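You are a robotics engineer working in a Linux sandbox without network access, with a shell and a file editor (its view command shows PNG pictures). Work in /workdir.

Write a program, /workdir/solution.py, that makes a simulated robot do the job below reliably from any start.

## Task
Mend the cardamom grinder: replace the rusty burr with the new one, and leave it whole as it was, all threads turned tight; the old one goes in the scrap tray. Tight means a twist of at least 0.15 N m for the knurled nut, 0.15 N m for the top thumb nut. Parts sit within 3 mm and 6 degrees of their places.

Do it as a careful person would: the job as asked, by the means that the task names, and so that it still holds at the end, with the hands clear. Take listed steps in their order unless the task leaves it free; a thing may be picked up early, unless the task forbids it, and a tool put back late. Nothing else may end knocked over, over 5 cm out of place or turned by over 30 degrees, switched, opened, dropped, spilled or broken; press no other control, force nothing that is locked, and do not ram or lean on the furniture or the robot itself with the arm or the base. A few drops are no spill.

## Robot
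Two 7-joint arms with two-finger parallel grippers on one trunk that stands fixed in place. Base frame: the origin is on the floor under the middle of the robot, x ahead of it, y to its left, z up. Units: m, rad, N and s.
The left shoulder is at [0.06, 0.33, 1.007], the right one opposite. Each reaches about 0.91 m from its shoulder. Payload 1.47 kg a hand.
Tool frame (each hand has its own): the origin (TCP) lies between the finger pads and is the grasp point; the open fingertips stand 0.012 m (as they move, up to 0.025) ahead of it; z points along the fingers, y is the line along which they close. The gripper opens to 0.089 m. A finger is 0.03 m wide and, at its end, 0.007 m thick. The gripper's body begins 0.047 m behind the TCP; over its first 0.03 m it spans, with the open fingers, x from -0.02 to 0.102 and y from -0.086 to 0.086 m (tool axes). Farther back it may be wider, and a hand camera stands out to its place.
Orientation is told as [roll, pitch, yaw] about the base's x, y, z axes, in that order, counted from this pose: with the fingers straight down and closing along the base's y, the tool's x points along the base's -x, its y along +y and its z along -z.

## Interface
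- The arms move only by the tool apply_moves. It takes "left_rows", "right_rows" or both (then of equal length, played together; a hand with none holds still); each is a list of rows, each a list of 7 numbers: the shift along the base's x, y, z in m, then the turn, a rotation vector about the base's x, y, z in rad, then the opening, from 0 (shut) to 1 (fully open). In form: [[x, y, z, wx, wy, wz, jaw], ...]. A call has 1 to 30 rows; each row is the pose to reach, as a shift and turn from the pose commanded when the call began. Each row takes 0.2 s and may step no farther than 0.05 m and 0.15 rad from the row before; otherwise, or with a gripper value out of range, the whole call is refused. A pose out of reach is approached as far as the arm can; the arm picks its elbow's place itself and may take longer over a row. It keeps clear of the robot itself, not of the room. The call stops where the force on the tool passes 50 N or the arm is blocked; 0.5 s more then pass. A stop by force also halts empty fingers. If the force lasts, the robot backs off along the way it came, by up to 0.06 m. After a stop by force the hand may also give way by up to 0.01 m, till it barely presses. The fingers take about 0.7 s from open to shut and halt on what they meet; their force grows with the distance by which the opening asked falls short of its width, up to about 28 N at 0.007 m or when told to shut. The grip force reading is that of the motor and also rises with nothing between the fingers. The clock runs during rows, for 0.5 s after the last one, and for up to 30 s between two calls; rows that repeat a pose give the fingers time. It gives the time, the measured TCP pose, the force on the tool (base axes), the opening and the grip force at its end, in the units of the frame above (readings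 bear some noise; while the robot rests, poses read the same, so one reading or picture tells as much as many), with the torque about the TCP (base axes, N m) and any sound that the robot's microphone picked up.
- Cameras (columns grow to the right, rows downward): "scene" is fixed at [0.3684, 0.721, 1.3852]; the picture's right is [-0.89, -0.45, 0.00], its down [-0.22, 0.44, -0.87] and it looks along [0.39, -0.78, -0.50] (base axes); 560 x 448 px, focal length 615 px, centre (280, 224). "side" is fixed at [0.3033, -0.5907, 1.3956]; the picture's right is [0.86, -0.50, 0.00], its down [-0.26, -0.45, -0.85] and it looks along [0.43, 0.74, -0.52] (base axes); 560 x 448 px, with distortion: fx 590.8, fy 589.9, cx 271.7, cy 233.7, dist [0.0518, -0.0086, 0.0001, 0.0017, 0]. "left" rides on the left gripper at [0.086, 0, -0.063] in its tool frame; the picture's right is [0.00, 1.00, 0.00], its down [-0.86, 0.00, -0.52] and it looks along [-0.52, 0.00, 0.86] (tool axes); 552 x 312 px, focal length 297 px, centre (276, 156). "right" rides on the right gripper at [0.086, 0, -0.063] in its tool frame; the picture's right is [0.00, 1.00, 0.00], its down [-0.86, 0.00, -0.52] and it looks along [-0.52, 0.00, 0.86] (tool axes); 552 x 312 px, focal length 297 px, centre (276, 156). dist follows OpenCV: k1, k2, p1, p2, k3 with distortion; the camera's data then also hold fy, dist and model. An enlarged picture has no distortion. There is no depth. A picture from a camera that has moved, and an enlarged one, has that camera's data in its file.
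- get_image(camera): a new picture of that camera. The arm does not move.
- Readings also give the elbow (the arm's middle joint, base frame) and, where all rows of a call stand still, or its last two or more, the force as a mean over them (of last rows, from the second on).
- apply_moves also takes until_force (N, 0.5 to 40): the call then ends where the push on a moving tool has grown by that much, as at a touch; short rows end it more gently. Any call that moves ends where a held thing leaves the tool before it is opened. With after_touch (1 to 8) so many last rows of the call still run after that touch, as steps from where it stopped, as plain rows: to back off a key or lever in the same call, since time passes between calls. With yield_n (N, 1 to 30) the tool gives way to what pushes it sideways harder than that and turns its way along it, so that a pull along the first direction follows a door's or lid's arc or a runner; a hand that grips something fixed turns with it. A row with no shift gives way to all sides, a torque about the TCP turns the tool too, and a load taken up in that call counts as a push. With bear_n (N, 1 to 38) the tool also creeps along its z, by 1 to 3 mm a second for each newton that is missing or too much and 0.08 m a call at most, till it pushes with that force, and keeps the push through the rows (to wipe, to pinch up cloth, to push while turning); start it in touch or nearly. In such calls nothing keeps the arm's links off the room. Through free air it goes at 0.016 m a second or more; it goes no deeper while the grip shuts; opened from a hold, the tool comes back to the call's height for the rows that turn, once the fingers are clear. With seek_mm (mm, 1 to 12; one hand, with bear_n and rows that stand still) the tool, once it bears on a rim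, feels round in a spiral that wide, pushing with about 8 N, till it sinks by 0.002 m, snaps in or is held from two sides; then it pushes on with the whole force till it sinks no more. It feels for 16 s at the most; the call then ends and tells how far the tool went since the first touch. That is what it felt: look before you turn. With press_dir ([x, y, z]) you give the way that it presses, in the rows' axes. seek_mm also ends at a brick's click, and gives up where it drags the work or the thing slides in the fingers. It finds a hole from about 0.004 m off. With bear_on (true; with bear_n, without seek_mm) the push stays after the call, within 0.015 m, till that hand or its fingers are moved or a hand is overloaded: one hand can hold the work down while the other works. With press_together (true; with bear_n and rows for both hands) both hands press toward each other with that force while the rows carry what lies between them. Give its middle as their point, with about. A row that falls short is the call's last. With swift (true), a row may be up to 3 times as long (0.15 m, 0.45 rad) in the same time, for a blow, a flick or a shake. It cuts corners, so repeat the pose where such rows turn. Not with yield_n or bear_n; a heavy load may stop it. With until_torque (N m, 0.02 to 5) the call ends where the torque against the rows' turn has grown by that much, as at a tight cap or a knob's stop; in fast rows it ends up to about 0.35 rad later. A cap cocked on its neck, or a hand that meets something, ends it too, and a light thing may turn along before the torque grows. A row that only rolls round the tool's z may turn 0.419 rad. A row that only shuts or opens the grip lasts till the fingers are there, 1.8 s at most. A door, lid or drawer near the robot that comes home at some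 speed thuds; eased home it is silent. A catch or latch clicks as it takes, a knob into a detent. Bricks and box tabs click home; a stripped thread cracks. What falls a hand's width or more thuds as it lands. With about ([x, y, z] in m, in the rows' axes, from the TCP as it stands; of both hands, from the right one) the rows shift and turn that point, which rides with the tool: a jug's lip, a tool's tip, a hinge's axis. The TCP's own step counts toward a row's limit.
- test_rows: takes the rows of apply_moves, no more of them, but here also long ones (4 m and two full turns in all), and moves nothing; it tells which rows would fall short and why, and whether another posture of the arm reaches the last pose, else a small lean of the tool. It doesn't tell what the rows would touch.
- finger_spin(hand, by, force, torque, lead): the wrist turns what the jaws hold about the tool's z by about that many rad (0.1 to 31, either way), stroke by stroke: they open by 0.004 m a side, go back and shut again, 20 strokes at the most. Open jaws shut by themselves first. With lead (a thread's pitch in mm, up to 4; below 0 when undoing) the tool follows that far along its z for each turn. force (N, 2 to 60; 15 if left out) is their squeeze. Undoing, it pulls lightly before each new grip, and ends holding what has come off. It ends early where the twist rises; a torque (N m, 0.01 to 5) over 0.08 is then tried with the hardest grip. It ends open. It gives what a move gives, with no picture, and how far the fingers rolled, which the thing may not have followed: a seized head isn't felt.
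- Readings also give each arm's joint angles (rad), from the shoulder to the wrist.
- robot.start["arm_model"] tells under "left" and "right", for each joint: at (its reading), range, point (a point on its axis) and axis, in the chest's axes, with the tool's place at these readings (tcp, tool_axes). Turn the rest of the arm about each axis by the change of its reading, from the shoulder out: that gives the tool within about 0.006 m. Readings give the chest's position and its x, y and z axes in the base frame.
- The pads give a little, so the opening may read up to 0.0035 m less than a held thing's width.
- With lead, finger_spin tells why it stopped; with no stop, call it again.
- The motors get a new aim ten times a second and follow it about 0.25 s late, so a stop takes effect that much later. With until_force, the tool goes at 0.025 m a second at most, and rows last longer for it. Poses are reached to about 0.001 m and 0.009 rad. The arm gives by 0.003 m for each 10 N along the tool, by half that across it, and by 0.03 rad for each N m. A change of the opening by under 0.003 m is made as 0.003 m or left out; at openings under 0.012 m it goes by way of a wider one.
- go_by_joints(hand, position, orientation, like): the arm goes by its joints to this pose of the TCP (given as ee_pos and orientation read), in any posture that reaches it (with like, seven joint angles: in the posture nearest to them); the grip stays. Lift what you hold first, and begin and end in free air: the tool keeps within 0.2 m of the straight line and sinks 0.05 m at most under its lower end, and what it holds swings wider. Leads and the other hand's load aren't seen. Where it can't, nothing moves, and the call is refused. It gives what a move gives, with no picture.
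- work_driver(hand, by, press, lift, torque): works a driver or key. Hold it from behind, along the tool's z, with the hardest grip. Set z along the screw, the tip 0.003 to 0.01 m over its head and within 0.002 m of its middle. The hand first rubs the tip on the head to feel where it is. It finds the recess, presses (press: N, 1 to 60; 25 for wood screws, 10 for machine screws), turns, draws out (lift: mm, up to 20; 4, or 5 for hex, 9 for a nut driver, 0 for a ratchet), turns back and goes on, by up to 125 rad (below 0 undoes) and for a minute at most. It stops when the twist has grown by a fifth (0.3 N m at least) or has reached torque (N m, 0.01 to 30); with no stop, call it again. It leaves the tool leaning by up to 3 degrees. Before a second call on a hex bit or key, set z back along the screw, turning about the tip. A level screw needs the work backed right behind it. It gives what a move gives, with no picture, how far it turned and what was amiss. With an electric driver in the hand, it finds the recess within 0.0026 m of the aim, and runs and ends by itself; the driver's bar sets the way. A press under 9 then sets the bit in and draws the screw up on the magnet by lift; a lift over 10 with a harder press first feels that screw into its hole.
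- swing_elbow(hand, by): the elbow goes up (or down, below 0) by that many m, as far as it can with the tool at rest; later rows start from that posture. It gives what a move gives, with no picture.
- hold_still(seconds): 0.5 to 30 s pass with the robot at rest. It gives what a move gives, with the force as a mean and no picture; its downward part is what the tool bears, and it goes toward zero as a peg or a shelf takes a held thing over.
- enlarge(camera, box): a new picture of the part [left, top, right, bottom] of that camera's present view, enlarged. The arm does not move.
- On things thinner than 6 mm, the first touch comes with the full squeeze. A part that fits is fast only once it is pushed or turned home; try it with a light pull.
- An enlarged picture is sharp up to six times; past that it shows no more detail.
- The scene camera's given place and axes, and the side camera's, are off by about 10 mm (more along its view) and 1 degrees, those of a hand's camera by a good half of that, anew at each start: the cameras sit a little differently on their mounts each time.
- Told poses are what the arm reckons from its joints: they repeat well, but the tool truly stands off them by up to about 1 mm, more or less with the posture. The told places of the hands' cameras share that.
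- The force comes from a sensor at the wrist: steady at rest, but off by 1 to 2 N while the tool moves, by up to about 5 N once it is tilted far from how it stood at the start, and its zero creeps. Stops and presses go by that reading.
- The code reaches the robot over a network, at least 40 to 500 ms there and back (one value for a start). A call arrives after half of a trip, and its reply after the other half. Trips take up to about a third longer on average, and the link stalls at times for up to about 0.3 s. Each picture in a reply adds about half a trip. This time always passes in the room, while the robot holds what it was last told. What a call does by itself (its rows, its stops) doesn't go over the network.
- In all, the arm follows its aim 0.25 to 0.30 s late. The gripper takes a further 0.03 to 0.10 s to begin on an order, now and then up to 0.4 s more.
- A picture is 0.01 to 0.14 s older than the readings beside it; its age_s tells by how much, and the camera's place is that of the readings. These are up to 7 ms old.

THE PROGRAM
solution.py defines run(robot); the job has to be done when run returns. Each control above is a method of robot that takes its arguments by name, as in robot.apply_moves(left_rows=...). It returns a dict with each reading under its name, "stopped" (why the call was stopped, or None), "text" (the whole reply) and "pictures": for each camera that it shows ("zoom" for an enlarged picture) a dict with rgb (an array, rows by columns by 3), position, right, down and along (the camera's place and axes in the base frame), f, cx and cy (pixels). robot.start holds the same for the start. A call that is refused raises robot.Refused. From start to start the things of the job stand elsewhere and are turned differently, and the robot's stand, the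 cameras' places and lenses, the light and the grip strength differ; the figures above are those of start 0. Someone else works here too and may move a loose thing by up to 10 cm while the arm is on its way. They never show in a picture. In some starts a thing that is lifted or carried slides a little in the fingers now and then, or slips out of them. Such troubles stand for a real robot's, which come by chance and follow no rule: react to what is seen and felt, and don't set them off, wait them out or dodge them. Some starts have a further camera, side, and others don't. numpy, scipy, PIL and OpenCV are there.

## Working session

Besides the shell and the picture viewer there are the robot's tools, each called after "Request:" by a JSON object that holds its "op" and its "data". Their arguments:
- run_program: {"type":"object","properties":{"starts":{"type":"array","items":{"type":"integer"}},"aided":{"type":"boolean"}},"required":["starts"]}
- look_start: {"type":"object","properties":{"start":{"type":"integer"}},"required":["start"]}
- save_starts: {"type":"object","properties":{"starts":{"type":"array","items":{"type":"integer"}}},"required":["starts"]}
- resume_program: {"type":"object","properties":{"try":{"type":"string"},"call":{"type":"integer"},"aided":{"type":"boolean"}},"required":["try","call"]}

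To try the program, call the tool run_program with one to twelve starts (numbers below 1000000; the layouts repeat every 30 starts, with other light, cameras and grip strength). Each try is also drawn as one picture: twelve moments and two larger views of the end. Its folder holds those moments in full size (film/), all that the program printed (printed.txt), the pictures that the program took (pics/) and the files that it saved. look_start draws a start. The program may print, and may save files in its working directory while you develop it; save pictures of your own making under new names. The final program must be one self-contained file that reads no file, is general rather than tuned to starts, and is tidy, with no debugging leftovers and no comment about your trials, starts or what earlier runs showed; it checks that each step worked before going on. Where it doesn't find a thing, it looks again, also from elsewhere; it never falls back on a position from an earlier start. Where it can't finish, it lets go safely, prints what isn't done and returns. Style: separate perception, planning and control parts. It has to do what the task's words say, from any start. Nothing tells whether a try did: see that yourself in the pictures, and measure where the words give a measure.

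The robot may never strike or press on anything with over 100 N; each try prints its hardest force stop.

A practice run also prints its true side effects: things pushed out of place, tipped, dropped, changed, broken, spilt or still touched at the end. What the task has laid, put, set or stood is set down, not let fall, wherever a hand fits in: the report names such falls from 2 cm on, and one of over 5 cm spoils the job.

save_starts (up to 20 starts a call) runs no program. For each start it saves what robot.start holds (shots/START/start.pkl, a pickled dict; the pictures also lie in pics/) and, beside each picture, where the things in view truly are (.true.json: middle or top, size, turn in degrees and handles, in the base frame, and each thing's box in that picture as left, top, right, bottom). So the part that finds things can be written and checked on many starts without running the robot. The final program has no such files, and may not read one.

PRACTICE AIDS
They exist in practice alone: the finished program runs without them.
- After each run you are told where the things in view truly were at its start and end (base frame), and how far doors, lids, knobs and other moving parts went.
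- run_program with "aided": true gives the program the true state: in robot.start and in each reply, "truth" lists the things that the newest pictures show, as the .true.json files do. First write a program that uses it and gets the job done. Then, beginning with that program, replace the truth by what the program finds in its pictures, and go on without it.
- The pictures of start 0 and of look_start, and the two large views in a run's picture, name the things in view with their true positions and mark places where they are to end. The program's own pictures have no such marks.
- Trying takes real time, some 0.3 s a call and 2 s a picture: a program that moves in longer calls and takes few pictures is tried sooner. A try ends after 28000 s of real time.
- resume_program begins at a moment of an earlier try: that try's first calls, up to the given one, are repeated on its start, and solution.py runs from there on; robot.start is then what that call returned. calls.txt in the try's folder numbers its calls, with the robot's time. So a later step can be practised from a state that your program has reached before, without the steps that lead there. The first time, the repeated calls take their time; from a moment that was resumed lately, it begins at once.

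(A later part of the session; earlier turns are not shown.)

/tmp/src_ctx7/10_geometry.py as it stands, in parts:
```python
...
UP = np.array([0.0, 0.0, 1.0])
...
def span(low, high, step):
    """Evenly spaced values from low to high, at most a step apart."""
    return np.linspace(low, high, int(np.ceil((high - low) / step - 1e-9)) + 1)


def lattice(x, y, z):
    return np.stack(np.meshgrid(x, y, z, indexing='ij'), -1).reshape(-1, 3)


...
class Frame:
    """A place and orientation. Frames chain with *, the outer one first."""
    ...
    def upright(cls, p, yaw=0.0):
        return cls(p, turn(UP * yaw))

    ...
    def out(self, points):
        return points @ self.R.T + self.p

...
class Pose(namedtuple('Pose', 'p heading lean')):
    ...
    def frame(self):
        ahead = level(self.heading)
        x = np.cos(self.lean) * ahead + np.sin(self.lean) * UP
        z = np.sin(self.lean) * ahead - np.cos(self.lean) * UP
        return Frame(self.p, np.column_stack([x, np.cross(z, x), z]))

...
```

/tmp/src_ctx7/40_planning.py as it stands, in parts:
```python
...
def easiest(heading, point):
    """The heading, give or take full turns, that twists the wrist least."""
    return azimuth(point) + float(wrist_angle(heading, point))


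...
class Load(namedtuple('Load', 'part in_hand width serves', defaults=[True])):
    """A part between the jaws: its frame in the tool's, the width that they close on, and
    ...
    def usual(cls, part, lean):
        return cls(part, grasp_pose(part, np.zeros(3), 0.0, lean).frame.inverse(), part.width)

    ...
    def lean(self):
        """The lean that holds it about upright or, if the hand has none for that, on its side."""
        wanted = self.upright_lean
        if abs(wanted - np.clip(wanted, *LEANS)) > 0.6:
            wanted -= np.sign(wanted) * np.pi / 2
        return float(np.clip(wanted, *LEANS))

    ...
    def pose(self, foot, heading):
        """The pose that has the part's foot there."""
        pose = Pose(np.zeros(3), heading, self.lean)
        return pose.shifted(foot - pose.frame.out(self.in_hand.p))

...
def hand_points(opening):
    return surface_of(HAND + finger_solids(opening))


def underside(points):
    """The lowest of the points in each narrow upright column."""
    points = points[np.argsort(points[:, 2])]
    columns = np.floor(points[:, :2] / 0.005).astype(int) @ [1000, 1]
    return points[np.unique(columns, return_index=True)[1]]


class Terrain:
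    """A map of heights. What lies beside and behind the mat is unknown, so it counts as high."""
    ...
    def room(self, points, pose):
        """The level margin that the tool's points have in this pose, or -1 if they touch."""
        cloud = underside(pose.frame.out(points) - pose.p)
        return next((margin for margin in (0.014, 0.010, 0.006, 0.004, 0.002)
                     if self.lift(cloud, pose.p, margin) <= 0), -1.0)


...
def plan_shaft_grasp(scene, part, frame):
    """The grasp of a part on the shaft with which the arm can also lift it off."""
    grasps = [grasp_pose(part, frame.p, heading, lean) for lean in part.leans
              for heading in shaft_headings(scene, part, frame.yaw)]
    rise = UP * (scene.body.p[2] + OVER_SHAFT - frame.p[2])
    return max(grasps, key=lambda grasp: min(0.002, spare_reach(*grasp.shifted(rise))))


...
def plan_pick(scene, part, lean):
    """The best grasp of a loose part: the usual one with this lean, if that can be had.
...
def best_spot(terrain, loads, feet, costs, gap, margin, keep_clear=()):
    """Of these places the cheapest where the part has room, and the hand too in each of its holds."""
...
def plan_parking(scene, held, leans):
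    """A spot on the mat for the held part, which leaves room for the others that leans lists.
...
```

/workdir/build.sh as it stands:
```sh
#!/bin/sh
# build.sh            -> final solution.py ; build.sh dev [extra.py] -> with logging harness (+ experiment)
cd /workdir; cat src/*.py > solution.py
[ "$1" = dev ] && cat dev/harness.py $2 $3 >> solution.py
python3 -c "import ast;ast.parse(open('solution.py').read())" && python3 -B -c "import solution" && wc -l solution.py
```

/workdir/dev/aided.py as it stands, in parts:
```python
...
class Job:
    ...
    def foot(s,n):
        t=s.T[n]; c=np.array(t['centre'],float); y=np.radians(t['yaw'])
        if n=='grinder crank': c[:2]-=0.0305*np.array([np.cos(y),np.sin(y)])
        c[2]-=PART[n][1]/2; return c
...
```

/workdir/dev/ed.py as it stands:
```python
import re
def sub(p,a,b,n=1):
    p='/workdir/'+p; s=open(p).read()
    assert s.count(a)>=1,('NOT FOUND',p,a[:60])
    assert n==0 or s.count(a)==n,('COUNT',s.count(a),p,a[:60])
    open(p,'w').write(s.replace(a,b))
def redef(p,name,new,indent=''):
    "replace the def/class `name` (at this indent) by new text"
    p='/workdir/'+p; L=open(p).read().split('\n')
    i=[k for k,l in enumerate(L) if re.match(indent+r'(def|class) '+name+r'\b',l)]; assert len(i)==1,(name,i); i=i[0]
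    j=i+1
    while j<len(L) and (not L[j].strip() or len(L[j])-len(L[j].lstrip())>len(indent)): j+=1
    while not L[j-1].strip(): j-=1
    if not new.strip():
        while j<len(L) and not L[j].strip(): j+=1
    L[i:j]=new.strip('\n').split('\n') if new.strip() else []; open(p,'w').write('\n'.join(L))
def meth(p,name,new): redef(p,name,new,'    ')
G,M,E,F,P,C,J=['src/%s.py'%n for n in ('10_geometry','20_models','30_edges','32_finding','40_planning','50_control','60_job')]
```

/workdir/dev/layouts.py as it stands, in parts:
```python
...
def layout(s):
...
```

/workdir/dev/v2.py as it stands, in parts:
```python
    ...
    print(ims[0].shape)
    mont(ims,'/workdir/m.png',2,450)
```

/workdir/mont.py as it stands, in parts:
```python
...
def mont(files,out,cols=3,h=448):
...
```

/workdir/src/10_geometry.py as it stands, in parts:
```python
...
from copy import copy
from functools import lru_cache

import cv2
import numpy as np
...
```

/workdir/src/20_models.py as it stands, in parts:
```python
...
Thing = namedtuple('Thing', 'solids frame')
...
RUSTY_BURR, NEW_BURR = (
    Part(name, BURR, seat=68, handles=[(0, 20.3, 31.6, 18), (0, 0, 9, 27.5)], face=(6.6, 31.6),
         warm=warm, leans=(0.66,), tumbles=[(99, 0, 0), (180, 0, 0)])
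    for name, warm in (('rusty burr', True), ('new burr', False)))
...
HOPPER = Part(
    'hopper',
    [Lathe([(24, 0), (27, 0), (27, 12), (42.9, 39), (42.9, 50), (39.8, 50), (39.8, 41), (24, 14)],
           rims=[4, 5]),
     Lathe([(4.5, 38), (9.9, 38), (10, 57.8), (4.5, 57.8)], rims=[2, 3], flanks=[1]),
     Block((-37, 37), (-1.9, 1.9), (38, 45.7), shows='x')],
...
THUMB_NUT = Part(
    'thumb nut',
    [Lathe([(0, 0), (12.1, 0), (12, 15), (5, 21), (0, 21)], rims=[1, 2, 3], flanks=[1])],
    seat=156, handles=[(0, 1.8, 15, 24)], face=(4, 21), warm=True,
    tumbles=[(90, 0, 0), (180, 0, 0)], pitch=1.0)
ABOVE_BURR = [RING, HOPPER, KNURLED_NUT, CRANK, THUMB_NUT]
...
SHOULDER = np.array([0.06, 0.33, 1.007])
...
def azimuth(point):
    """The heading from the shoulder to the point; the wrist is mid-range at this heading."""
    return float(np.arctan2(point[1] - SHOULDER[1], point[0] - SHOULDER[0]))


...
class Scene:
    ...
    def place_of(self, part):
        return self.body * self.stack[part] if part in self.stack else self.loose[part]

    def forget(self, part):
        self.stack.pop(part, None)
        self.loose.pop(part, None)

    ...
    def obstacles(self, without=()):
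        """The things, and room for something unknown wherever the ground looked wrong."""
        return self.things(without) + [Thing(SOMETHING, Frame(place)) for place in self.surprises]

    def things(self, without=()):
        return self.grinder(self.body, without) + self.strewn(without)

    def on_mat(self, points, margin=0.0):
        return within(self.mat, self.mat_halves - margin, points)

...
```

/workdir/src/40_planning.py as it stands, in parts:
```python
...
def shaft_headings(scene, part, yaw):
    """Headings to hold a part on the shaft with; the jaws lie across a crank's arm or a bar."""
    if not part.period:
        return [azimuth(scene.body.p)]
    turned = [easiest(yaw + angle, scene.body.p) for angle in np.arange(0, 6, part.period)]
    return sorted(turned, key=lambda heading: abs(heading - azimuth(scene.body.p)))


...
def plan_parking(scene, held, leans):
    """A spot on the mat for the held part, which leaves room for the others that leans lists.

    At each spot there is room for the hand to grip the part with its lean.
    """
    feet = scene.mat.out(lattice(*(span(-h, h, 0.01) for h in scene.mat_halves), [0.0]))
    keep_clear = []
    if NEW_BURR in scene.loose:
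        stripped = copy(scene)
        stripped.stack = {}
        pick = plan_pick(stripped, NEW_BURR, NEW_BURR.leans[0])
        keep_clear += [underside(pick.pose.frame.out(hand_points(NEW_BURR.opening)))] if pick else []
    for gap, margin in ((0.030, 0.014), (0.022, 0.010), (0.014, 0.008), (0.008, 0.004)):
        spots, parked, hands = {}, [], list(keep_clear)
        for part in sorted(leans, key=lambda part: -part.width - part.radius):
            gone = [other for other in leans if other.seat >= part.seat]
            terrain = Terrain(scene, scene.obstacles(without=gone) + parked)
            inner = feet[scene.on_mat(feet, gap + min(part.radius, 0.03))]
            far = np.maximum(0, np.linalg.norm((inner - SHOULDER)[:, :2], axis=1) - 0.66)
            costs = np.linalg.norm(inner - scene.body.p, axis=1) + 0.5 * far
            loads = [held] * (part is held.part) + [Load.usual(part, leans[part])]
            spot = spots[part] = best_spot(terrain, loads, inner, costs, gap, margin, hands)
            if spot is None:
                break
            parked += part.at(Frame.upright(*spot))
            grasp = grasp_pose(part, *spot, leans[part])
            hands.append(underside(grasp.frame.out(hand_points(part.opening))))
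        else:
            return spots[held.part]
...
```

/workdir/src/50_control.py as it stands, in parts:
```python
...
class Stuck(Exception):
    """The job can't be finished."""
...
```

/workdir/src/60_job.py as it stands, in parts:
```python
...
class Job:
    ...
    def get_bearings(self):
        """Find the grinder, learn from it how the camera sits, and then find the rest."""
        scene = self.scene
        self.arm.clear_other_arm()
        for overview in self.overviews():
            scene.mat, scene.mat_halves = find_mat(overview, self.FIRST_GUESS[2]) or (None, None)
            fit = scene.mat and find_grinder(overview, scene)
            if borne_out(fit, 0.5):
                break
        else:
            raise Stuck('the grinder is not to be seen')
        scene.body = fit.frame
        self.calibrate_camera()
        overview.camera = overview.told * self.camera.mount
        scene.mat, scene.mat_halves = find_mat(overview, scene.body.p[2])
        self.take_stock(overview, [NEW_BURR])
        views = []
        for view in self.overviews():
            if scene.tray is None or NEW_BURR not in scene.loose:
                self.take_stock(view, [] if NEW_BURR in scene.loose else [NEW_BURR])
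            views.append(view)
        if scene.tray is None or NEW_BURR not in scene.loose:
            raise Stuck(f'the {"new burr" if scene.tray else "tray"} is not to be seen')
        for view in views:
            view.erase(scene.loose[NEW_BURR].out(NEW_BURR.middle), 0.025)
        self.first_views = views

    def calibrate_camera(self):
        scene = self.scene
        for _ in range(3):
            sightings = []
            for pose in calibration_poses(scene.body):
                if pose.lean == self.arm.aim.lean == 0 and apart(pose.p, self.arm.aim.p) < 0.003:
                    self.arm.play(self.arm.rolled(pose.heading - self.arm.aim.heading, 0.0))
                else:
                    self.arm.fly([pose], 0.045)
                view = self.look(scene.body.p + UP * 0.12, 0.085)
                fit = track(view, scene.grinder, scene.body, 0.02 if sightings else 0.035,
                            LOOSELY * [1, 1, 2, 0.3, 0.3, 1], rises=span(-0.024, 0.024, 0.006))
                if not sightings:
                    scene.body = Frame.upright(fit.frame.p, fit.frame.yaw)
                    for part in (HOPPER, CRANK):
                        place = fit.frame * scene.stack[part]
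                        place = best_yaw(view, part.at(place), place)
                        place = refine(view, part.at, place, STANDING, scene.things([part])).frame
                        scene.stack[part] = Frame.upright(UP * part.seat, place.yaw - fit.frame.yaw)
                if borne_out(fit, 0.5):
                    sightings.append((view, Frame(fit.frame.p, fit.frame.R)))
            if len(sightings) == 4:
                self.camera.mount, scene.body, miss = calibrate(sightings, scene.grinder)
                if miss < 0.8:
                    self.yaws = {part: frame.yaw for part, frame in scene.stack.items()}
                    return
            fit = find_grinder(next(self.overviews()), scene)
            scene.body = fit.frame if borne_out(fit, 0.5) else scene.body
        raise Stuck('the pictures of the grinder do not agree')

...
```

View /workdir/start0/pics/000_scene.png

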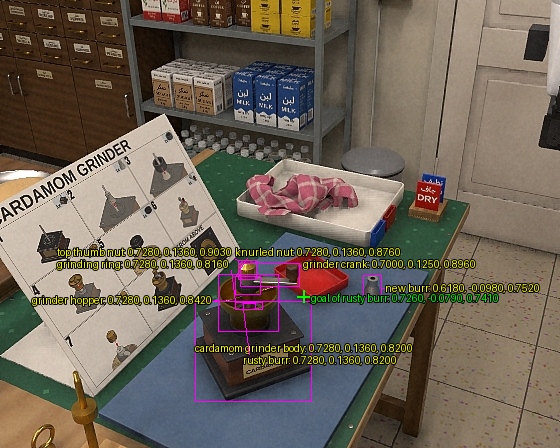

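```bash
cd /workdir && python3 - <<'E'
import sys; sys.path.insert(0,'dev')
from ed import *
sub(P,'''    turned = [easiest(yaw + angle, scene.body.p) for angle in np.arange(0, 6, part.period)]
    return sorted(turned, key=lambda heading: abs(heading - azimuth(scene.body.p)))''','''    turned = [easiest(yaw + angle, scene.body.p) for angle in np.arange(0, 6, part.period)]
    return turned if abs(turned[0] - azimuth(scene.body.p)) < 2.0 else turned[::-1]''')
sub(P,'''            costs = np.linalg.norm(inner - scene.body.p, axis=1) + 0.5 * far
''','''            brink = np.maximum(0, feet[:, 0].min() + 0.15 - inner[:, 0])
            costs = (np.linalg.norm(inner - scene.body.p, axis=1) + 0.5 * far
                     + (2.0 if part.pitch else 0.5) * brink)
''')
sub(P,'''    At each spot there is room for the hand to grip the part with its lean.
''','''    At each spot there is room for the hand to grip the part with its lean. The parts, and above
    all the nuts, which roll if they fall, are kept from the table's brink.
''')
E
./build.sh; cat > dev/t_plan.py <<'E'
from layouts import *
import time
from multiprocessing import Pool
def one(s):
    sc=layout(s); sc.loose[NEW_BURR]=Frame.upright(sc.loose[NEW_BURR].p,-.5); t=time.time()
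    leans={p:plan_shaft_grasp(sc,p,sc.place_of(p)).lean for p in ABOVE_BURR}; out=[]
    near=sc.mat.p[0]-.149
    for p in ABOVE_BURR[::-1]:
        sc.forget(p); later=[o for o in ABOVE_BURR if o in sc.stack]
        x=plan_parking(sc,Load.usual(p,leans[p]),{o:leans[o] for o in later+[p]})
        if x is None: out.append('NONE'); x=plan_parking(sc,Load.usual(p,leans[p]),{p:leans[p]})
        sc.loose[p]=Frame.upright(*x); out.append('%s %.2f/%+.2f'%(p.name[:3],x.foot[0]-near,x.foot[1]-sc.body.p[1]))
    T=Terrain(sc,sc.things()); h=T.heights[170:390,110:450][::-1,::-1]
    im=cv2.applyColorMap(np.clip((h-.72)*1400,0,255).astype(np.uint8),cv2.COLORMAP_TURBO); cv2.putText(im,str(s),(3,18),0,.6,(255,255,255),2)
    sc.forget(RUSTY_BURR); picks=[]
    for p in [NEW_BURR,*ABOVE_BURR]:
        k=plan_pick(sc,p,leans.get(p,.66)); picks.append(k and (int(k.serves),round(1000*Terrain(sc,sc.things([p])).room(hand_points(p.opening),k.pose))))
        sc.forget(p); sc.stack[p]=Frame.upright(UP*p.seat,-.52)
    return f'{s} body {sc.body.p[0]-near:.2f} '+' '.join(out)+f' {picks} {time.time()-t:.0f}s',im
R=Pool(4).map(one,range(30))
for r in R: print(r[0])
mont([r[1] for r in R],'/workdir/m.png',5,220)
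E
cd dev && nproc && time OMP_NUM_THREADS=1 python3 t_plan.py
```

```text
2105 solution.py
2
0 body 0.17 thu 0.08/-0.18 cra 0.20/+0.12 knu 0.05/+0.06 hop 0.08/-0.10 gri 0.11/+0.12 [(1, 14), (1, 14), (1, 14), (1, 14), (1, 14), (1, 10)] 13s
1 body 0.11 thu 0.20/+0.19 cra 0.17/+0.11 knu 0.15/+0.17 hop 0.06/-0.14 gri 0.08/+0.13 [(0, 14), (1, 14), (1, 14), (1, 14), (1, 10), (1, 14)] 13s
2 body 0.12 thu 0.15/+0.17 cra 0.17/+0.11 knu 0.19/+0.19 hop 0.05/-0.15 gri 0.06/+0.12 [(1, 14), (1, 14), (1, 14), (1, 10), (1, 10), (1, 14)] 21s
3 body 0.19 thu 0.09/-0.21 cra 0.15/+0.13 knu 0.15/-0.27 hop 0.08/+0.10 gri 0.08/-0.06 [(1, 14), (1, 14), (1, 14), (1, 14), (1, 14), (1, 14)] 13s
4 body 0.11 thu 0.15/+0.19 cra 0.15/+0.13 knu 0.19/+0.09 hop 0.06/-0.11 gri 0.08/+0.14 [(0, 10), (1, 14), (1, 14), (1, 6), (1, 10), (1, 14)] 16s
5 body 0.20 thu 0.07/+0.04 cra 0.15/+0.13 knu 0.09/+0.10 hop 0.19/-0.14 gri 0.08/-0.04 [(1, 14), (1, 14), (1, 14), (1, 14), (1, 14), (1, 14)] 14s
6 body 0.19 thu 0.22/+0.20 cra 0.14/+0.14 knu 0.16/+0.19 hop 0.08/+0.10 gri 0.08/-0.05 [(1, 14), (1, 14), (1, 14), (1, 14), (1, 14), (1, 14)] 13s
7 body 0.12 thu 0.13/-0.14 cra 0.22/+0.08 knu 0.24/+0.01 hop 0.20/+0.14 gri 0.10/+0.14 [(1, 14), (1, 14), (1, 14), (1, 10), (1, 10), (1, 14)] 18s
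8 body 0.14 thu 0.10/-0.21 cra 0.19/+0.12 knu 0.04/+0.15 hop 0.08/-0.13 gri 0.22/-0.14 [(1, 14), (1, 14), (1, 14), (1, 14), (1, 10), (1, 14)] 12s
9 body 0.19 thu 0.05/-0.16 cra 0.08/+0.10 knu 0.20/+0.14 hop 0.08/-0.27 gri 0.06/+0.02 [(1, 14), (1, 14), (1, 14), (1, 14), (1, 14), (1, 14)] 9s
10 body 0.16 thu 0.05/-0.21 cra 0.22/+0.11 knu 0.05/+0.07 hop 0.09/-0.13 gri 0.10/+0.12 [(1, 14), (1, 14), (1, 14), (1, 14), (1, 14), (1, 14)] 10s
11 body 0.14 thu 0.17/-0.17 cra 0.17/+0.12 knu 0.08/-0.11 hop 0.11/+0.13 gri 0.24/-0.14 [(1, 14), (1, 14), (1, 14), (1, 14), (1, 6), (1, 10)] 15s
12 body 0.12 thu 0.05/-0.28 cra 0.18/+0.10 knu 0.05/+0.11 hop 0.07/-0.15 gri 0.24/-0.13 [(1, 14), (1, 14), (1, 14), (1, 10), (1, 10), (1, 10)] 11s
13 body 0.14 thu 0.14/+0.16 cra 0.19/+0.11 knu 0.10/+0.18 hop 0.20/+0.17 gri 0.07/+0.11 [(1, 14), (1, 14), (1, 14), (1, 14), (1, 6), (1, 10)] 15s
14 body 0.14 thu 0.16/+0.18 cra 0.22/+0.09 knu 0.08/+0.19 hop 0.23/+0.16 gri 0.12/+0.12 [(1, 14), (1, 14), (1, 14), (1, 14), (1, 10), (1, 14)] 12s
15 body 0.10 thu 0.10/-0.21 cra 0.14/+0.13 knu 0.08/+0.22 hop 0.16/+0.19 gri 0.07/+0.13 [(1, 14), (1, 14), (1, 14), (1, 14), (1, 10), (1, 10)] 11s
16 body 0.13 thu 0.14/+0.23 cra 0.14/+0.13 knu 0.06/-0.11 hop 0.20/+0.20 gri 0.07/+0.14 [(1, 14), (1, 14), (1, 14), (1, 14), (1, 6), (1, 14)] 14s
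17 body 0.15 thu 0.13/-0.18 cra 0.16/-0.13 knu 0.22/+0.11 hop 0.07/-0.13 gri 0.15/+0.14 [(1, 14), (1, 14), (1, 14), (1, 10), (1, 10), (1, 14)] 15s
18 body 0.14 thu 0.04/-0.10 cra 0.15/+0.13 knu 0.16/-0.14 hop 0.08/+0.12 gri 0.24/-0.24 [(1, 14), (1, 14), (1, 14), (1, 14), (1, 10), (1, 10)] 12s
19 body 0.17 thu 0.08/+0.12 cra 0.15/+0.18 knu 0.09/+0.18 hop 0.17/+0.25 gri 0.08/-0.13 [(1, 14), (1, 14), (1, 14), (1, 14), (1, 14), (1, 14)] 13s
20 body 0.13 thu 0.21/+0.17 cra 0.19/+0.10 knu 0.15/+0.16 hop 0.07/-0.11 gri 0.07/+0.12 [(1, 14), (1, 14), (1, 14), (1, 10), (1, 6), (1, 14)] 14s
21 body 0.10 thu 0.19/+0.07 cra 0.14/+0.12 knu 0.06/+0.21 hop 0.17/+0.19 gri 0.07/+0.14 [(1, 10), (1, 14), (1, 14), (1, 14), (1, 4), (1, 6)] 28s
22 body 0.10 thu 0.10/+0.19 cra 0.13/+0.12 knu 0.07/+0.14 hop 0.18/+0.18 gri 0.06/-0.12 [(1, 14), (1, 14), (1, 14), (1, 14), (1, 4), (1, 14)] 11s
23 body 0.11 thu 0.24/+0.02 cra 0.20/+0.07 knu 0.14/+0.20 hop 0.19/+0.14 gri 0.09/+0.13 [(1, 10), (1, 14), (1, 14), (1, 14), (1, 10), (1, 10)] 19s
24 body 0.13 thu 0.25/+0.03 cra 0.21/+0.09 knu 0.14/+0.21 hop 0.21/+0.16 gri 0.11/+0.13 [(1, 14), (1, 14), (1, 14), (1, 14), (1, 10), (1, 14)] 19s
25 body 0.13 thu 0.07/+0.12 cra 0.21/+0.10 knu 0.12/+0.21 hop 0.23/+0.17 gri 0.13/+0.13 [(1, 14), (1, 10), (1, 14), (1, 14), (1, 10), (1, 14)] 14s
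26 body 0.11 thu 0.23/+0.03 cra 0.15/+0.12 knu 0.04/+0.20 hop 0.19/+0.19 gri 0.09/+0.15 [(1, 14), (1, 14), (1, 14), (1, 14), (1, 6), (1, 10)] 18s
27 body 0.12 thu 0.14/+0.21 cra 0.14/+0.14 knu 0.24/+0.07 hop 0.07/-0.14 gri 0.07/+0.13 [(1, 14), (1, 14), (1, 14), (1, 14), (1, 14), (1, 14)] 8s
28 body 0.12 thu 0.21/+0.17 cra 0.14/+0.14 knu 0.15/+0.20 hop 0.07/+0.15 gri 0.10/-0.16 [(1, 10), (1, 14), (1, 14), (1, 14), (1, 14), (1, 14)] 11s
29 body 0.11 thu 0.14/+0.17 cra 0.16/+0.12 knu 0.20/+0.18 hop 0.08/+0.15 gri 0.23/-0.13 [(1, 14), (1, 14), (1, 14), (1, 14), (1, 10), (1, 14)] 11s
real	1m52.687s
user	3m38.869s
sys	0m1.173s
```

```bash
cd /workdir && python3 - <<'E'
import sys; sys.path.insert(0,'dev')
from ed import *
sub(P,'''    for gap, margin in ((0.030, 0.014), (0.022, 0.010), (0.014, 0.008), (0.008, 0.004)):
        spots, parked, hands = {}, [], list(keep_clear)
        for part in sorted(leans, key=lambda part: -part.width - part.radius):
''','''    by_size = sorted(leans, key=lambda part: -part.width - part.radius)
    orders = [sorted(by_size, key=lambda part: part is not THUMB_NUT)] * (THUMB_NUT in leans) + [by_size]
    spacings = (0.030, 0.014), (0.022, 0.010), (0.014, 0.008), (0.008, 0.004)
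    for (gap, margin), order in product(spacings, orders):
        spots, parked, hands = {}, [], list(keep_clear)
        for part in order:
''')
sub(G,'''from functools import lru_cache
''','''from functools import lru_cache
from itertools import product
''')
E
./build.sh; cd dev && time OMP_NUM_THREADS=1 python3 t_plan.py
```

```text
2109 solution.py
0 body 0.17 thu 0.14/+0.14 cra 0.20/+0.12 knu 0.06/+0.15 hop 0.09/-0.11 gri 0.07/+0.08 [(1, 14), (1, 14), (1, 14), (1, 14), (1, 14), (1, 14)] 9s
1 body 0.11 thu 0.20/+0.19 cra 0.17/+0.11 knu 0.15/+0.17 hop 0.06/-0.14 gri 0.08/+0.13 [(0, 14), (1, 14), (1, 14), (1, 14), (1, 10), (1, 14)] 15s
2 body 0.12 thu 0.17/+0.11 cra 0.21/+0.09 knu 0.09/-0.14 hop 0.20/+0.17 gri 0.10/+0.15 [(1, 14), (1, 14), (1, 14), (1, 10), (1, 6), (1, 10)] 18s
3 body 0.19 thu 0.15/+0.13 cra 0.23/+0.13 knu 0.15/-0.27 hop 0.08/+0.10 gri 0.08/-0.06 [(1, 14), (1, 14), (1, 14), (1, 14), (1, 14), (1, 14)] 11s
4 body 0.11 thu 0.15/+0.13 cra 0.19/+0.12 knu 0.07/-0.13 hop 0.18/+0.19 gri 0.08/+0.14 [(0, 10), (1, 14), (1, 14), (1, 10), (1, 10), (1, 10)] 15s
5 body 0.20 thu 0.07/+0.04 cra 0.15/+0.13 knu 0.09/+0.10 hop 0.19/-0.14 gri 0.08/-0.04 [(1, 14), (1, 14), (1, 14), (1, 14), (1, 14), (1, 14)] 11s
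6 body 0.19 thu 0.14/+0.14 cra 0.19/+0.16 knu 0.14/+0.21 hop 0.07/+0.09 gri 0.08/-0.05 [(1, 14), (1, 14), (1, 14), (1, 14), (1, 14), (1, 14)] 13s
7 body 0.12 thu 0.22/+0.08 cra 0.13/+0.14 knu 0.24/+0.01 hop 0.07/+0.12 gri 0.12/-0.25 [(1, 14), (1, 14), (1, 14), (1, 10), (1, 10), (1, 10)] 17s
8 body 0.14 thu 0.19/+0.12 cra 0.14/-0.14 knu 0.05/-0.22 hop 0.07/-0.13 gri 0.10/+0.13 [(1, 14), (1, 14), (1, 14), (1, 14), (1, 10), (1, 10)] 12s
9 body 0.19 thu 0.21/+0.14 cra 0.08/+0.10 knu 0.05/-0.17 hop 0.08/-0.27 gri 0.06/+0.02 [(1, 14), (1, 14), (1, 14), (1, 14), (1, 14), (1, 14)] 12s
10 body 0.16 thu 0.05/-0.21 cra 0.22/+0.11 knu 0.05/+0.07 hop 0.09/-0.13 gri 0.10/+0.12 [(1, 14), (1, 14), (1, 14), (1, 14), (1, 14), (1, 14)] 10s
11 body 0.14 thu 0.14/+0.14 cra 0.16/-0.13 knu 0.08/-0.11 hop 0.20/+0.12 gri 0.07/+0.12 [(1, 14), (1, 10), (1, 14), (1, 14), (1, 10), (1, 14)] 13s
12 body 0.12 thu 0.19/+0.11 cra 0.14/+0.13 knu 0.04/-0.27 hop 0.07/-0.15 gri 0.06/+0.11 [(1, 14), (1, 14), (1, 14), (1, 10), (1, 10), (1, 10)] 11s
13 body 0.14 thu 0.14/+0.12 cra 0.19/+0.11 knu 0.09/+0.17 hop 0.17/+0.17 gri 0.05/+0.09 [(1, 14), (1, 14), (1, 14), (1, 14), (1, 6), (1, 2)] 22s
14 body 0.14 thu 0.22/+0.09 cra 0.13/+0.14 knu 0.24/+0.16 hop 0.08/-0.24 gri 0.07/+0.11 [(1, 10), (1, 14), (1, 14), (1, 10), (1, 14), (1, 10)] 13s
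15 body 0.10 thu 0.10/-0.21 cra 0.14/+0.13 knu 0.08/+0.22 hop 0.16/+0.19 gri 0.07/+0.13 [(1, 14), (1, 14), (1, 14), (1, 14), (1, 10), (1, 10)] 16s
16 body 0.13 thu 0.14/+0.13 cra 0.18/+0.13 knu 0.10/+0.21 hop 0.19/+0.20 gri 0.07/+0.14 [(1, 14), (1, 14), (1, 14), (1, 14), (1, 10), (1, 14)] 18s
17 body 0.15 thu 0.16/+0.14 cra 0.16/-0.13 knu 0.22/+0.11 hop 0.09/-0.14 gri 0.09/+0.14 [(1, 14), (1, 14), (1, 14), (1, 10), (1, 10), (1, 10)] 23s
18 body 0.14 thu 0.04/-0.10 cra 0.15/+0.13 knu 0.16/-0.14 hop 0.08/+0.12 gri 0.24/-0.24 [(1, 14), (1, 14), (1, 14), (1, 14), (1, 10), (1, 10)] 14s
19 body 0.17 thu 0.15/+0.16 cra 0.10/-0.11 knu 0.25/+0.16 hop 0.15/+0.24 gri 0.09/+0.13 [(1, 14), (1, 14), (1, 14), (1, 14), (1, 14), (1, 14)] 16s
20 body 0.13 thu 0.19/+0.10 cra 0.17/+0.15 knu 0.13/+0.17 hop 0.07/-0.11 gri 0.07/+0.12 [(1, 14), (1, 14), (1, 14), (1, 10), (1, 10), (1, 6)] 19s
21 body 0.10 thu 0.14/+0.12 cra 0.18/+0.12 knu 0.06/+0.21 hop 0.18/+0.19 gri 0.07/+0.14 [(1, 10), (1, 14), (1, 14), (1, 14), (1, 10), (1, 10)] 28s
22 body 0.10 thu 0.10/+0.19 cra 0.13/+0.12 knu 0.07/+0.14 hop 0.18/+0.18 gri 0.06/-0.12 [(1, 14), (1, 14), (1, 14), (1, 14), (1, 4), (1, 14)] 21s
23 body 0.11 thu 0.24/+0.02 cra 0.20/+0.07 knu 0.14/+0.20 hop 0.19/+0.14 gri 0.09/+0.13 [(1, 10), (1, 14), (1, 14), (1, 14), (1, 10), (1, 10)] 20s
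24 body 0.13 thu 0.25/+0.03 cra 0.21/+0.09 knu 0.14/+0.21 hop 0.21/+0.16 gri 0.11/+0.13 [(1, 14), (1, 14), (1, 14), (1, 14), (1, 10), (1, 14)] 21s
25 body 0.13 thu 0.07/+0.12 cra 0.21/+0.10 knu 0.12/+0.21 hop 0.23/+0.17 gri 0.13/+0.13 [(1, 14), (1, 10), (1, 14), (1, 14), (1, 10), (1, 14)] 16s
26 body 0.11 thu 0.23/+0.03 cra 0.15/+0.12 knu 0.04/+0.20 hop 0.19/+0.19 gri 0.09/+0.15 [(1, 14), (1, 14), (1, 14), (1, 14), (1, 6), (1, 10)] 17s
27 body 0.12 thu 0.14/+0.14 cra 0.21/+0.11 knu 0.20/+0.17 hop 0.07/-0.14 gri 0.07/+0.13 [(1, 14), (1, 14), (1, 14), (1, 14), (1, 14), (1, 14)] 8s
28 body 0.12 thu 0.15/+0.14 cra 0.21/+0.09 knu 0.21/+0.15 hop 0.07/+0.15 gri 0.10/-0.16 [(1, 10), (1, 14), (1, 14), (1, 14), (1, 14), (1, 14)] 7s
29 body 0.11 thu 0.15/+0.13 cra 0.20/+0.10 knu 0.20/+0.16 hop 0.08/+0.15 gri 0.23/-0.13 [(1, 14), (1, 14), (1, 14), (1, 14), (1, 10), (1, 14)] 6s
real	1m58.811s
user	3m52.923s
sys	0m0.897s
```

```bash
cd /workdir && python3 - <<'E'
import sys; sys.path.insert(0,'dev')
from ed import *
redef(P,'plan_parking','''
def parking_costs(scene, part, feet):
    """Near the grinder is good. The limit of reach is bad, and so is the table's brink,
    above all for the nuts, which roll if they fall."""
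    far = np.maximum(0, np.linalg.norm((feet - SHOULDER)[:, :2], axis=1) - 0.66)
    brink = np.maximum(0, scene.mat.p[0] - feet[:, 0])
    return (np.linalg.norm(feet - scene.body.p, axis=1) + 0.5 * far
            + (2.0 if part.pitch else 0.5) * brink)


def plan_parking(scene, held, leans):
    """A spot on the mat for the held part, which leaves room for the others that leans lists.

    At each spot the hand, with that part's lean, is clear of the parts that come off earlier.
    """
    feet = scene.mat.out(lattice(*(span(-h, h, 0.01) for h in scene.mat_halves), [0.0]))
    stripped = copy(scene)
    stripped.stack = {}
    pick = NEW_BURR in scene.loose and plan_pick(stripped, NEW_BURR, NEW_BURR.leans[0])
    for_burr = [underside(pick.pose.frame.out(hand_points(NEW_BURR.opening)))] if pick else []
    orders = (sorted(leans, key=lambda part: -part.seat),
              sorted(leans, key=lambda part: -part.width - part.radius))
    spacings = (0.030, 0.014), (0.022, 0.010), (0.014, 0.008), (0.008, 0.004)
    for (gap, margin), order in product(spacings, orders):
        spots, taken = {}, {}
        for part in order:
            gone = [other for other in leans if other.seat >= part.seat]
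            parked = [Thing(other.solids, Frame.upright(*spots[other]))
                      for other in spots if other in gone]
            keep_clear = for_burr + [taken[other] for other in spots if other not in gone]
            terrain = Terrain(scene, scene.obstacles(without=gone) + parked)
            inner = feet[scene.on_mat(feet, gap + min(part.radius, 0.03))]
            loads = [held] * (part is held.part) + [Load.usual(part, leans[part])]
            spot = spots[part] = best_spot(terrain, loads, inner, parking_costs(scene, part, inner),
                                           gap, margin, keep_clear)
            if spot is None:
                break
            taken[part] = underside(loads[-1].pose(*spot).frame.out(loads[-1].points))
        else:
            return spots[held.part]
    return None
''')
E
./build.sh; cd dev && time OMP_NUM_THREADS=1 python3 t_plan.py
```

```text
2113 solution.py
0 body 0.17 thu 0.07/+0.09 cra 0.14/+0.13 knu 0.12/-0.11 hop 0.06/-0.07 gri 0.25/+0.14 [(1, 14), (1, 10), (1, 14), (1, 10), (1, 10), (1, 14)] 18s
1 body 0.11 thu 0.17/+0.11 cra 0.15/+0.16 knu 0.10/+0.13 hop 0.06/-0.14 gri 0.24/+0.10 [(0, 14), (1, 10), (1, 14), (1, 10), (1, 10), (1, 10)] 14s
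2 body 0.12 thu 0.16/+0.14 cra 0.21/+0.10 knu 0.22/+0.16 hop 0.08/+0.15 gri 0.06/-0.12 [(1, 14), (1, 14), (1, 14), (1, 14), (1, 14), (1, 14)] 10s
3 body 0.19 thu 0.15/+0.13 cra 0.23/+0.13 knu 0.09/+0.11 hop 0.12/-0.27 gri 0.08/-0.06 [(1, 14), (1, 14), (1, 14), (1, 14), (1, 14), (1, 14)] 11s
4 body 0.11 thu 0.15/+0.13 cra 0.20/+0.10 knu 0.15/+0.19 hop 0.07/+0.15 gri 0.22/+0.17 [(0, 10), (1, 14), (1, 14), (1, 14), (1, 10), (1, 10)] 14s
5 body 0.20 thu 0.15/+0.13 cra 0.16/-0.13 knu 0.22/+0.13 hop 0.08/+0.10 gri 0.08/-0.04 [(1, 14), (1, 14), (1, 14), (1, 14), (1, 14), (1, 14)] 10s
6 body 0.19 thu 0.16/+0.14 cra 0.22/+0.15 knu 0.18/+0.20 hop 0.09/+0.10 gri 0.08/-0.05 [(1, 14), (1, 14), (1, 14), (1, 14), (1, 14), (1, 14)] 10s
7 body 0.12 thu 0.22/+0.08 cra 0.13/+0.14 knu 0.24/+0.01 hop 0.07/+0.12 gri 0.12/-0.25 [(1, 14), (1, 14), (1, 14), (1, 10), (1, 10), (1, 10)] 15s
8 body 0.14 thu 0.15/+0.14 cra 0.20/+0.12 knu 0.13/-0.15 hop 0.07/+0.12 gri 0.06/-0.10 [(1, 14), (1, 14), (1, 14), (1, 14), (1, 14), (1, 14)] 8s
9 body 0.19 thu 0.21/+0.14 cra 0.08/+0.10 knu 0.06/-0.02 hop 0.08/-0.27 gri 0.24/-0.28 [(1, 14), (1, 14), (1, 14), (1, 14), (1, 14), (1, 14)] 10s
10 body 0.16 thu 0.06/+0.09 cra 0.19/+0.12 knu 0.14/+0.14 hop 0.09/-0.12 gri 0.25/-0.13 [(1, 14), (1, 14), (1, 14), (1, 14), (1, 14), (1, 14)] 18s
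11 body 0.14 thu 0.15/+0.14 cra 0.16/-0.13 knu 0.20/+0.13 hop 0.09/+0.13 gri 0.06/-0.11 [(1, 14), (1, 10), (1, 14), (1, 6), (1, 10), (1, 14)] 24s
12 body 0.12 thu 0.19/+0.11 cra 0.14/+0.13 knu 0.12/-0.13 hop 0.07/+0.12 gri 0.24/-0.13 [(1, 14), (1, 14), (1, 14), (1, 14), (1, 10), (1, 10)] 14s
13 body 0.14 thu 0.20/+0.10 cra 0.18/+0.15 knu 0.12/+0.13 hop 0.05/+0.09 gri 0.06/-0.08 [(1, 14), (1, 10), (1, 14), (1, 14), (1, 10), (1, 10)] 22s
14 body 0.14 thu 0.22/+0.10 cra 0.16/+0.15 knu 0.11/+0.14 hop 0.08/-0.24 gri 0.05/+0.10 [(1, 10), (1, 14), (1, 14), (1, 10), (1, 14), (1, 14)] 18s
15 body 0.10 thu 0.15/+0.14 cra 0.21/+0.10 knu 0.15/+0.20 hop 0.08/+0.17 gri 0.22/+0.16 [(1, 14), (1, 14), (1, 14), (1, 14), (1, 14), (1, 14)] 13s
16 body 0.13 thu 0.15/+0.13 cra 0.15/+0.18 knu 0.10/+0.15 hop 0.05/+0.20 gri 0.07/-0.22 [(1, 14), (1, 14), (1, 14), (1, 10), (1, 10), (1, 10)] 22s
17 body 0.15 thu 0.16/+0.15 cra 0.14/-0.13 knu 0.22/+0.13 hop 0.09/+0.13 gri 0.07/-0.13 [(1, 14), (1, 14), (1, 14), (1, 14), (1, 14), (1, 14)] 13s
18 body 0.14 thu 0.05/-0.11 cra 0.19/+0.12 knu 0.15/-0.15 hop 0.08/+0.13 gri 0.24/-0.24 [(1, 14), (1, 14), (1, 14), (1, 14), (1, 14), (1, 14)] 13s
19 body 0.17 thu 0.15/+0.16 cra 0.10/-0.11 knu 0.20/+0.20 hop 0.07/+0.13 gri 0.14/+0.24 [(1, 14), (1, 14), (1, 14), (1, 14), (1, 14), (1, 14)] 15s
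20 body 0.13 thu 0.19/+0.11 cra 0.23/+0.08 knu 0.16/+0.17 hop 0.07/+0.14 gri 0.07/-0.13 [(1, 14), (1, 14), (1, 14), (1, 14), (1, 10), (1, 14)] 15s
21 body 0.10 thu 0.15/+0.13 cra 0.20/+0.09 knu 0.16/+0.19 hop 0.09/+0.15 gri 0.22/+0.17 [(1, 10), (1, 14), (1, 14), (1, 14), (1, 14), (1, 14)] 13s
22 body 0.10 thu 0.15/+0.12 cra 0.10/+0.14 knu 0.15/+0.21 hop 0.07/+0.20 gri 0.06/-0.12 [(1, 14), (1, 14), (1, 14), (1, 10), (1, 10), (1, 10)] 21s
23 body 0.11 thu 0.20/+0.09 cra 0.15/+0.15 knu 0.25/+0.04 hop 0.07/+0.13 gri 0.07/-0.20 [(1, 10), (1, 14), (1, 14), (1, 14), (1, 14), (1, 14)] 13s
24 body 0.13 thu 0.21/+0.10 cra 0.16/+0.15 knu 0.16/+0.21 hop 0.08/+0.13 gri 0.07/-0.20 [(1, 14), (1, 14), (1, 14), (1, 14), (1, 14), (1, 14)] 14s
25 body 0.13 thu 0.12/+0.18 cra 0.22/+0.09 knu 0.22/+0.21 hop 0.18/+0.14 gri 0.07/+0.11 [(1, 14), (1, 14), (1, 14), (1, 14), (1, 14), (1, 14)] 19s
26 body 0.11 thu 0.17/+0.13 cra 0.22/+0.09 knu 0.15/+0.18 hop 0.08/+0.15 gri 0.23/+0.16 [(1, 14), (1, 14), (1, 14), (1, 14), (1, 14), (1, 14)] 13s
27 body 0.12 thu 0.16/+0.14 cra 0.21/+0.11 knu 0.22/+0.17 hop 0.08/+0.13 gri 0.08/-0.16 [(1, 14), (1, 10), (1, 14), (1, 14), (1, 14), (1, 14)] 8s
28 body 0.12 thu 0.15/+0.14 cra 0.21/+0.09 knu 0.21/+0.15 hop 0.09/-0.13 gri 0.07/+0.14 [(1, 10), (1, 14), (1, 14), (1, 14), (1, 14), (1, 14)] 11s
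29 body 0.11 thu 0.15/+0.13 cra 0.20/+0.11 knu 0.20/+0.17 hop 0.07/+0.16 gri 0.23/-0.13 [(1, 14), (1, 14), (1, 14), (1, 14), (1, 14), (1, 14)] 9s
real	1m52.637s
user	3m38.832s
sys	0m1.138s
```

```bash
cd /workdir && python3 - <<'E'
import sys; sys.path.insert(0,'dev')
from ed import *
sub(J,'''                if miss < 0.8:
                    self.yaws = {part: frame.yaw for part, frame in scene.stack.items()}
                    return
''','''                if miss < 0.8:
                    return
''')
sub(J,'''        self.calibrate_camera()
''','''        self.calibrate_camera()
        bar = plan_shaft_grasp(scene, HOPPER, scene.place_of(HOPPER)).heading
        scene.stack[HOPPER] = Frame.upright(UP * HOPPER.seat, bar - scene.body.yaw)
        self.yaws = {part: frame.yaw for part, frame in scene.stack.items()}
''')
E
cat > dev/x_stop.py <<'E'
_due = Job.due
def _due2(j):
    if HOPPER in j.fitted: raise Stuck('enough')
    return _due(j)
Job.due = _due2
E
./build.sh dev dev/x_resume.py dev/x_stop.py
```

```text
2218 solution.py
```

Request:
{"op": "resume_program", "data": {"try": "027_start113", "call": 189, "aided": true}}

```text
start 113: the program ran to its end; ended at 483 s after 84 calls; force stops 1, the hardest at 50 N; side effects: none; picture: runs/028_start113/film.png
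truly, at the start (base frame, m): cardamom grinder body middle [0.62, 0.125, 0.82], turned -76.0 degrees; new burr middle [0.605, -0.011, 0.752], turned -50.0 degrees; grinding ring middle [0.62, 0.125, 0.816], turned -76.0 degrees; grinder hopper middle [0.62, 0.125, 0.842], turned -76.0 degrees; grinder crank middle [0.612, 0.096, 0.896], turned -106.0 degrees; knurled nut middle [0.62, 0.125, 0.876], turned -76.0 degrees; top thumb nut middle [0.62, 0.125, 0.903], turned -76.0 degrees; rusty burr middle [0.62, 0.125, 0.82], turned -76.0 degrees; scrap top [0.711, -0.03, 0.741], turned -109.0 degrees; small tea glass middle [0.56, 0.455, 0.764], turned -90.0 degrees
truly, at the end (base frame, m): cardamom grinder body middle [0.619, 0.125, 0.82], turned -76.0 degrees; new burr middle [0.62, 0.125, 0.82], turned -89.0 degrees; grinding ring middle [0.62, 0.125, 0.816], turned -75.0 degrees; grinder hopper middle [0.685, 0.271, 0.766], turned 0.0 degrees; grinder crank middle [0.747, 0.203, 0.752], turned 1.0 degrees; knurled nut middle [0.603, 0.318, 0.742], turned 133.0 degrees; top thumb nut middle [0.555, -0.022, 0.747], turned 101.0 degrees; rusty burr middle [0.71, -0.031, 0.756], turned -93.0 degrees; scrap top [0.711, -0.03, 0.741], turned -109.0 degrees; clean tag middle [0.56, -0.408, 0.767], turned 0.0 degrees; dry tag middle [0.56, -0.368, 0.767], turned 0.0 degrees; tag block middle [0.56, -0.388, 0.735], turned -90.0 degrees
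Trouble with the hopper: the hand met something on its way.
The hopper is out of sight.
Stopped: the hopper is nowhere to be seen.
Not done: fit the hopper, fit the knurled nut, fit the crank, fit the thumb nut.
t =483.2
```

```bash
cd /workdir && grep -v 'pic[0-9]' runs/028_start113/log.txt | cut -c1-230 | head -70
```

```text
      ~ body  e=[ 0.4 -0.9 -0.8] yaw=-76.5/-76.0 tilt=0.1/0 
      ~ thumb nut  e=[-1.4 -0.9 -0.5] yaw=-17.8/101.0 tilt=0.2/0 
      ~ crank  e=[-1.2 -1.3 -0.7] yaw=0.6/1.0 tilt=0.1/0 
      ~ knurled nut  e=[-0.7 -1.3 -0.7] yaw=0.3/133.0 tilt=0.2/0 
      ~ hopper  e=[-0.9 -1.3 -1.1] yaw=-0.1/0.0 tilt=0.1/0 
      ~ rusty burr  e=[-0.3 -0.5 -0.2] yaw=-35.7/-93.0 tilt=0.1/0 
      ~ new burr stack e=[-0.5 -1.2  0. ] yaw=-20.4/-89.0 tilt=0.5/0 [ 0.2  0.2 68. ]
      ~ grinding ring stack e=[-0.5 -0.6 -0.2] yaw=-20.8/-75.0 tilt=3.4/0 [-0.9  0.5 68.6]
192 t=395.2 overviews>travel>unwind r6 p=[0.6168, 0.127, 1.0363] q7=2.0,-0.5,-2.1 F=[0.2, 0.8, -1.0] Mz=-0.11 w=0.0583 
193 t=398.6 overviews>travel>unwind>unfold r0 p=[0.6163, 0.1262, 1.0364] q7=0.1,-0.1,-0.1 F=[0.3, 0.3, -1.1] Mz=-0.07 w=0.0583 
194 t=400.7 overviews>travel r5 p=[0.5477, 0.1011, 1.2392] q7=-0.2,1.2,0.5 F=[-0.1, 0.9, -0.4] Mz=-0.08 w=0.0888 
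199 t=405.4 overviews>travel r7 p=[0.6782, 0.1998, 1.0596] q7=-0.3,0.7,0.4 F=[0.0, 0.8, -0.9] Mz=-0.07 w=0.0888 
204 t=409.7 overviews>travel r5 p=[0.6582, -0.0176, 1.059] q7=-0.6,0.9,0.9 F=[0.1, 0.6, -0.6] Mz=-0.06 w=0.0888 
209 t=414.7 overviews>travel r9 p=[0.5185, 0.3199, 1.0878] q7=0.0,0.7,0.0 F=[0.0, 1.2, -0.2] Mz=-0.11 w=0.0888 
214 t=419.9 overviews>travel r10 p=[0.5185, -0.0979, 1.0888] q7=-0.7,1.1,1.2 F=[0.0, 1.1, -0.7] Mz=-0.11 w=0.0888 
## fit hopper call 218
      pick (array([0.684, 0.27 , 0.801]), np.float64(-0.0), 0.0, 0.02, True)
219 t=424.9 fit>pick_up>travel r17 p=[0.6131, 0.1107, 0.9248] q7=-0.5,0.8,0.7 F=[0.0, 1.7, 0.3] Mz=-0.04 w=0.0336 stops so far: 1, the hardest at 50 N stopped in row 12 (left hand): the force on the tool passed  
220 t=427.0 fit>pick_up>travel r2 p=[0.6126, 0.109, 0.946] q7=-0.5,0.9,0.7 F=[-0.2, 1.1, -0.2] Mz=-0.05 w=0.0331 stops so far: 1, the hardest at 50 N 
Trouble with the hopper: the hand met something on its way.
221 t=428.2 recover>open r1 p=[0.6126, 0.1088, 0.9447] q7=-0.5,0.9,0.7 F=[-0.1, 1.2, -0.3] Mz=-0.05 w=0.0464 stops so far: 1, the hardest at 50 N 
222 t=430.5 recover>survey>overviews>travel r7 p=[0.5478, 0.1, 1.2391] q7=-0.2,1.2,0.5 F=[0.0, 1.2, -1.2] Mz=-0.1 w=0.0888 stops so far: 1, the hardest at 50 N 
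      track sup=0.77 n=608
      track sup=0.95 n=86
      track sup=0.96 n=95
      track sup=0.97 n=94
      track sup=0.97 n=59
      find_loose sup=0.17 n=66
      find_loose sup=0.35 n=26
      ~ body  e=[ 0.8 -1.  -0.8] yaw=-76.3/-76.0 tilt=0.0/0 
227 t=435.5 recover>survey>overviews>travel r7 p=[0.678, 0.2002, 1.0583] q7=-0.4,0.7,0.5 F=[0.4, 0.9, -0.8] Mz=-0.09 w=0.0888 stops so far: 1, the hardest at 50 N cpu=1.3
      track sup=0.82 n=202
      track sup=0.97 n=94
      track sup=1.00 n=33
      track sup=0.90 n=59
      find_loose None
      find_loose None
      ~ body  e=[-0.1 -0.4 -0.8] yaw=-76.5/-76.0 tilt=0.0/0 
232 t=440.4 recover>survey>overviews>travel r5 p=[0.6579, -0.0196, 1.0592] q7=-0.7,1.0,1.0 F=[0.0, 0.5, -0.6] Mz=-0.05 w=0.0888 stops so far: 1, the hardest at 50 N cpu=0.7
      track sup=0.78 n=289
      track sup=0.96 n=98
      track sup=0.00 n=0
      track sup=1.00 n=47
      find_loose None
      find_loose None
      ~ body  e=[ 1.1 -0.7 -0.8] yaw=-76.1/-76.0 tilt=0.0/0 
237 t=445.4 recover>survey>overviews>travel r9 p=[0.518, 0.3207, 1.0874] q7=0.2,0.7,-0.1 F=[-0.2, 1.2, -0.4] Mz=-0.1 w=0.0888 stops so far: 1, the hardest at 50 N cpu=0.9
      track sup=0.87 n=548
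      track sup=0.94 n=96
      track sup=0.93 n=92
      track sup=0.00 n=0
      find_loose sup=0.19 n=47
      find_loose None
      ~ body  e=[-1.4 -1.  -0.8] yaw=-76.5/-76.0 tilt=0.0/0 
242 t=450.9 recover>survey>overviews>travel r10 p=[0.5184, -0.1, 1.0885] q7=-0.9,1.2,1.3 F=[-0.1, 0.9, -0.8] Mz=-0.09 w=0.0888 stops so far: 1, the hardest at 50 N cpu=0.9
      track sup=0.75 n=438
      track sup=0.90 n=51
      track sup=0.00 n=0
      track sup=0.93 n=59
      find_loose None
      find_loose None
The hopper is out of sight.
## find hopper call 246
      ~ body  e=[ 1.3 -1.7 -0.8] yaw=-76.4/-76.0 tilt=0.0/0 
247 t=456.2 find>survey>overviews>travel r7 p=[0.5475, 0.099, 1.2391] q7=-0.1,1.2,0.5 F=[-0.1, 1.4, -0.6] Mz=-0.12 w=0.0888 stops so far: 1, the hardest at 50 N cpu=0.8
      track sup=0.79 n=608
      track sup=0.95 n=95
      track sup=0.94 n=94
      track sup=0.97 n=59
      find_loose sup=0.20 n=60
```

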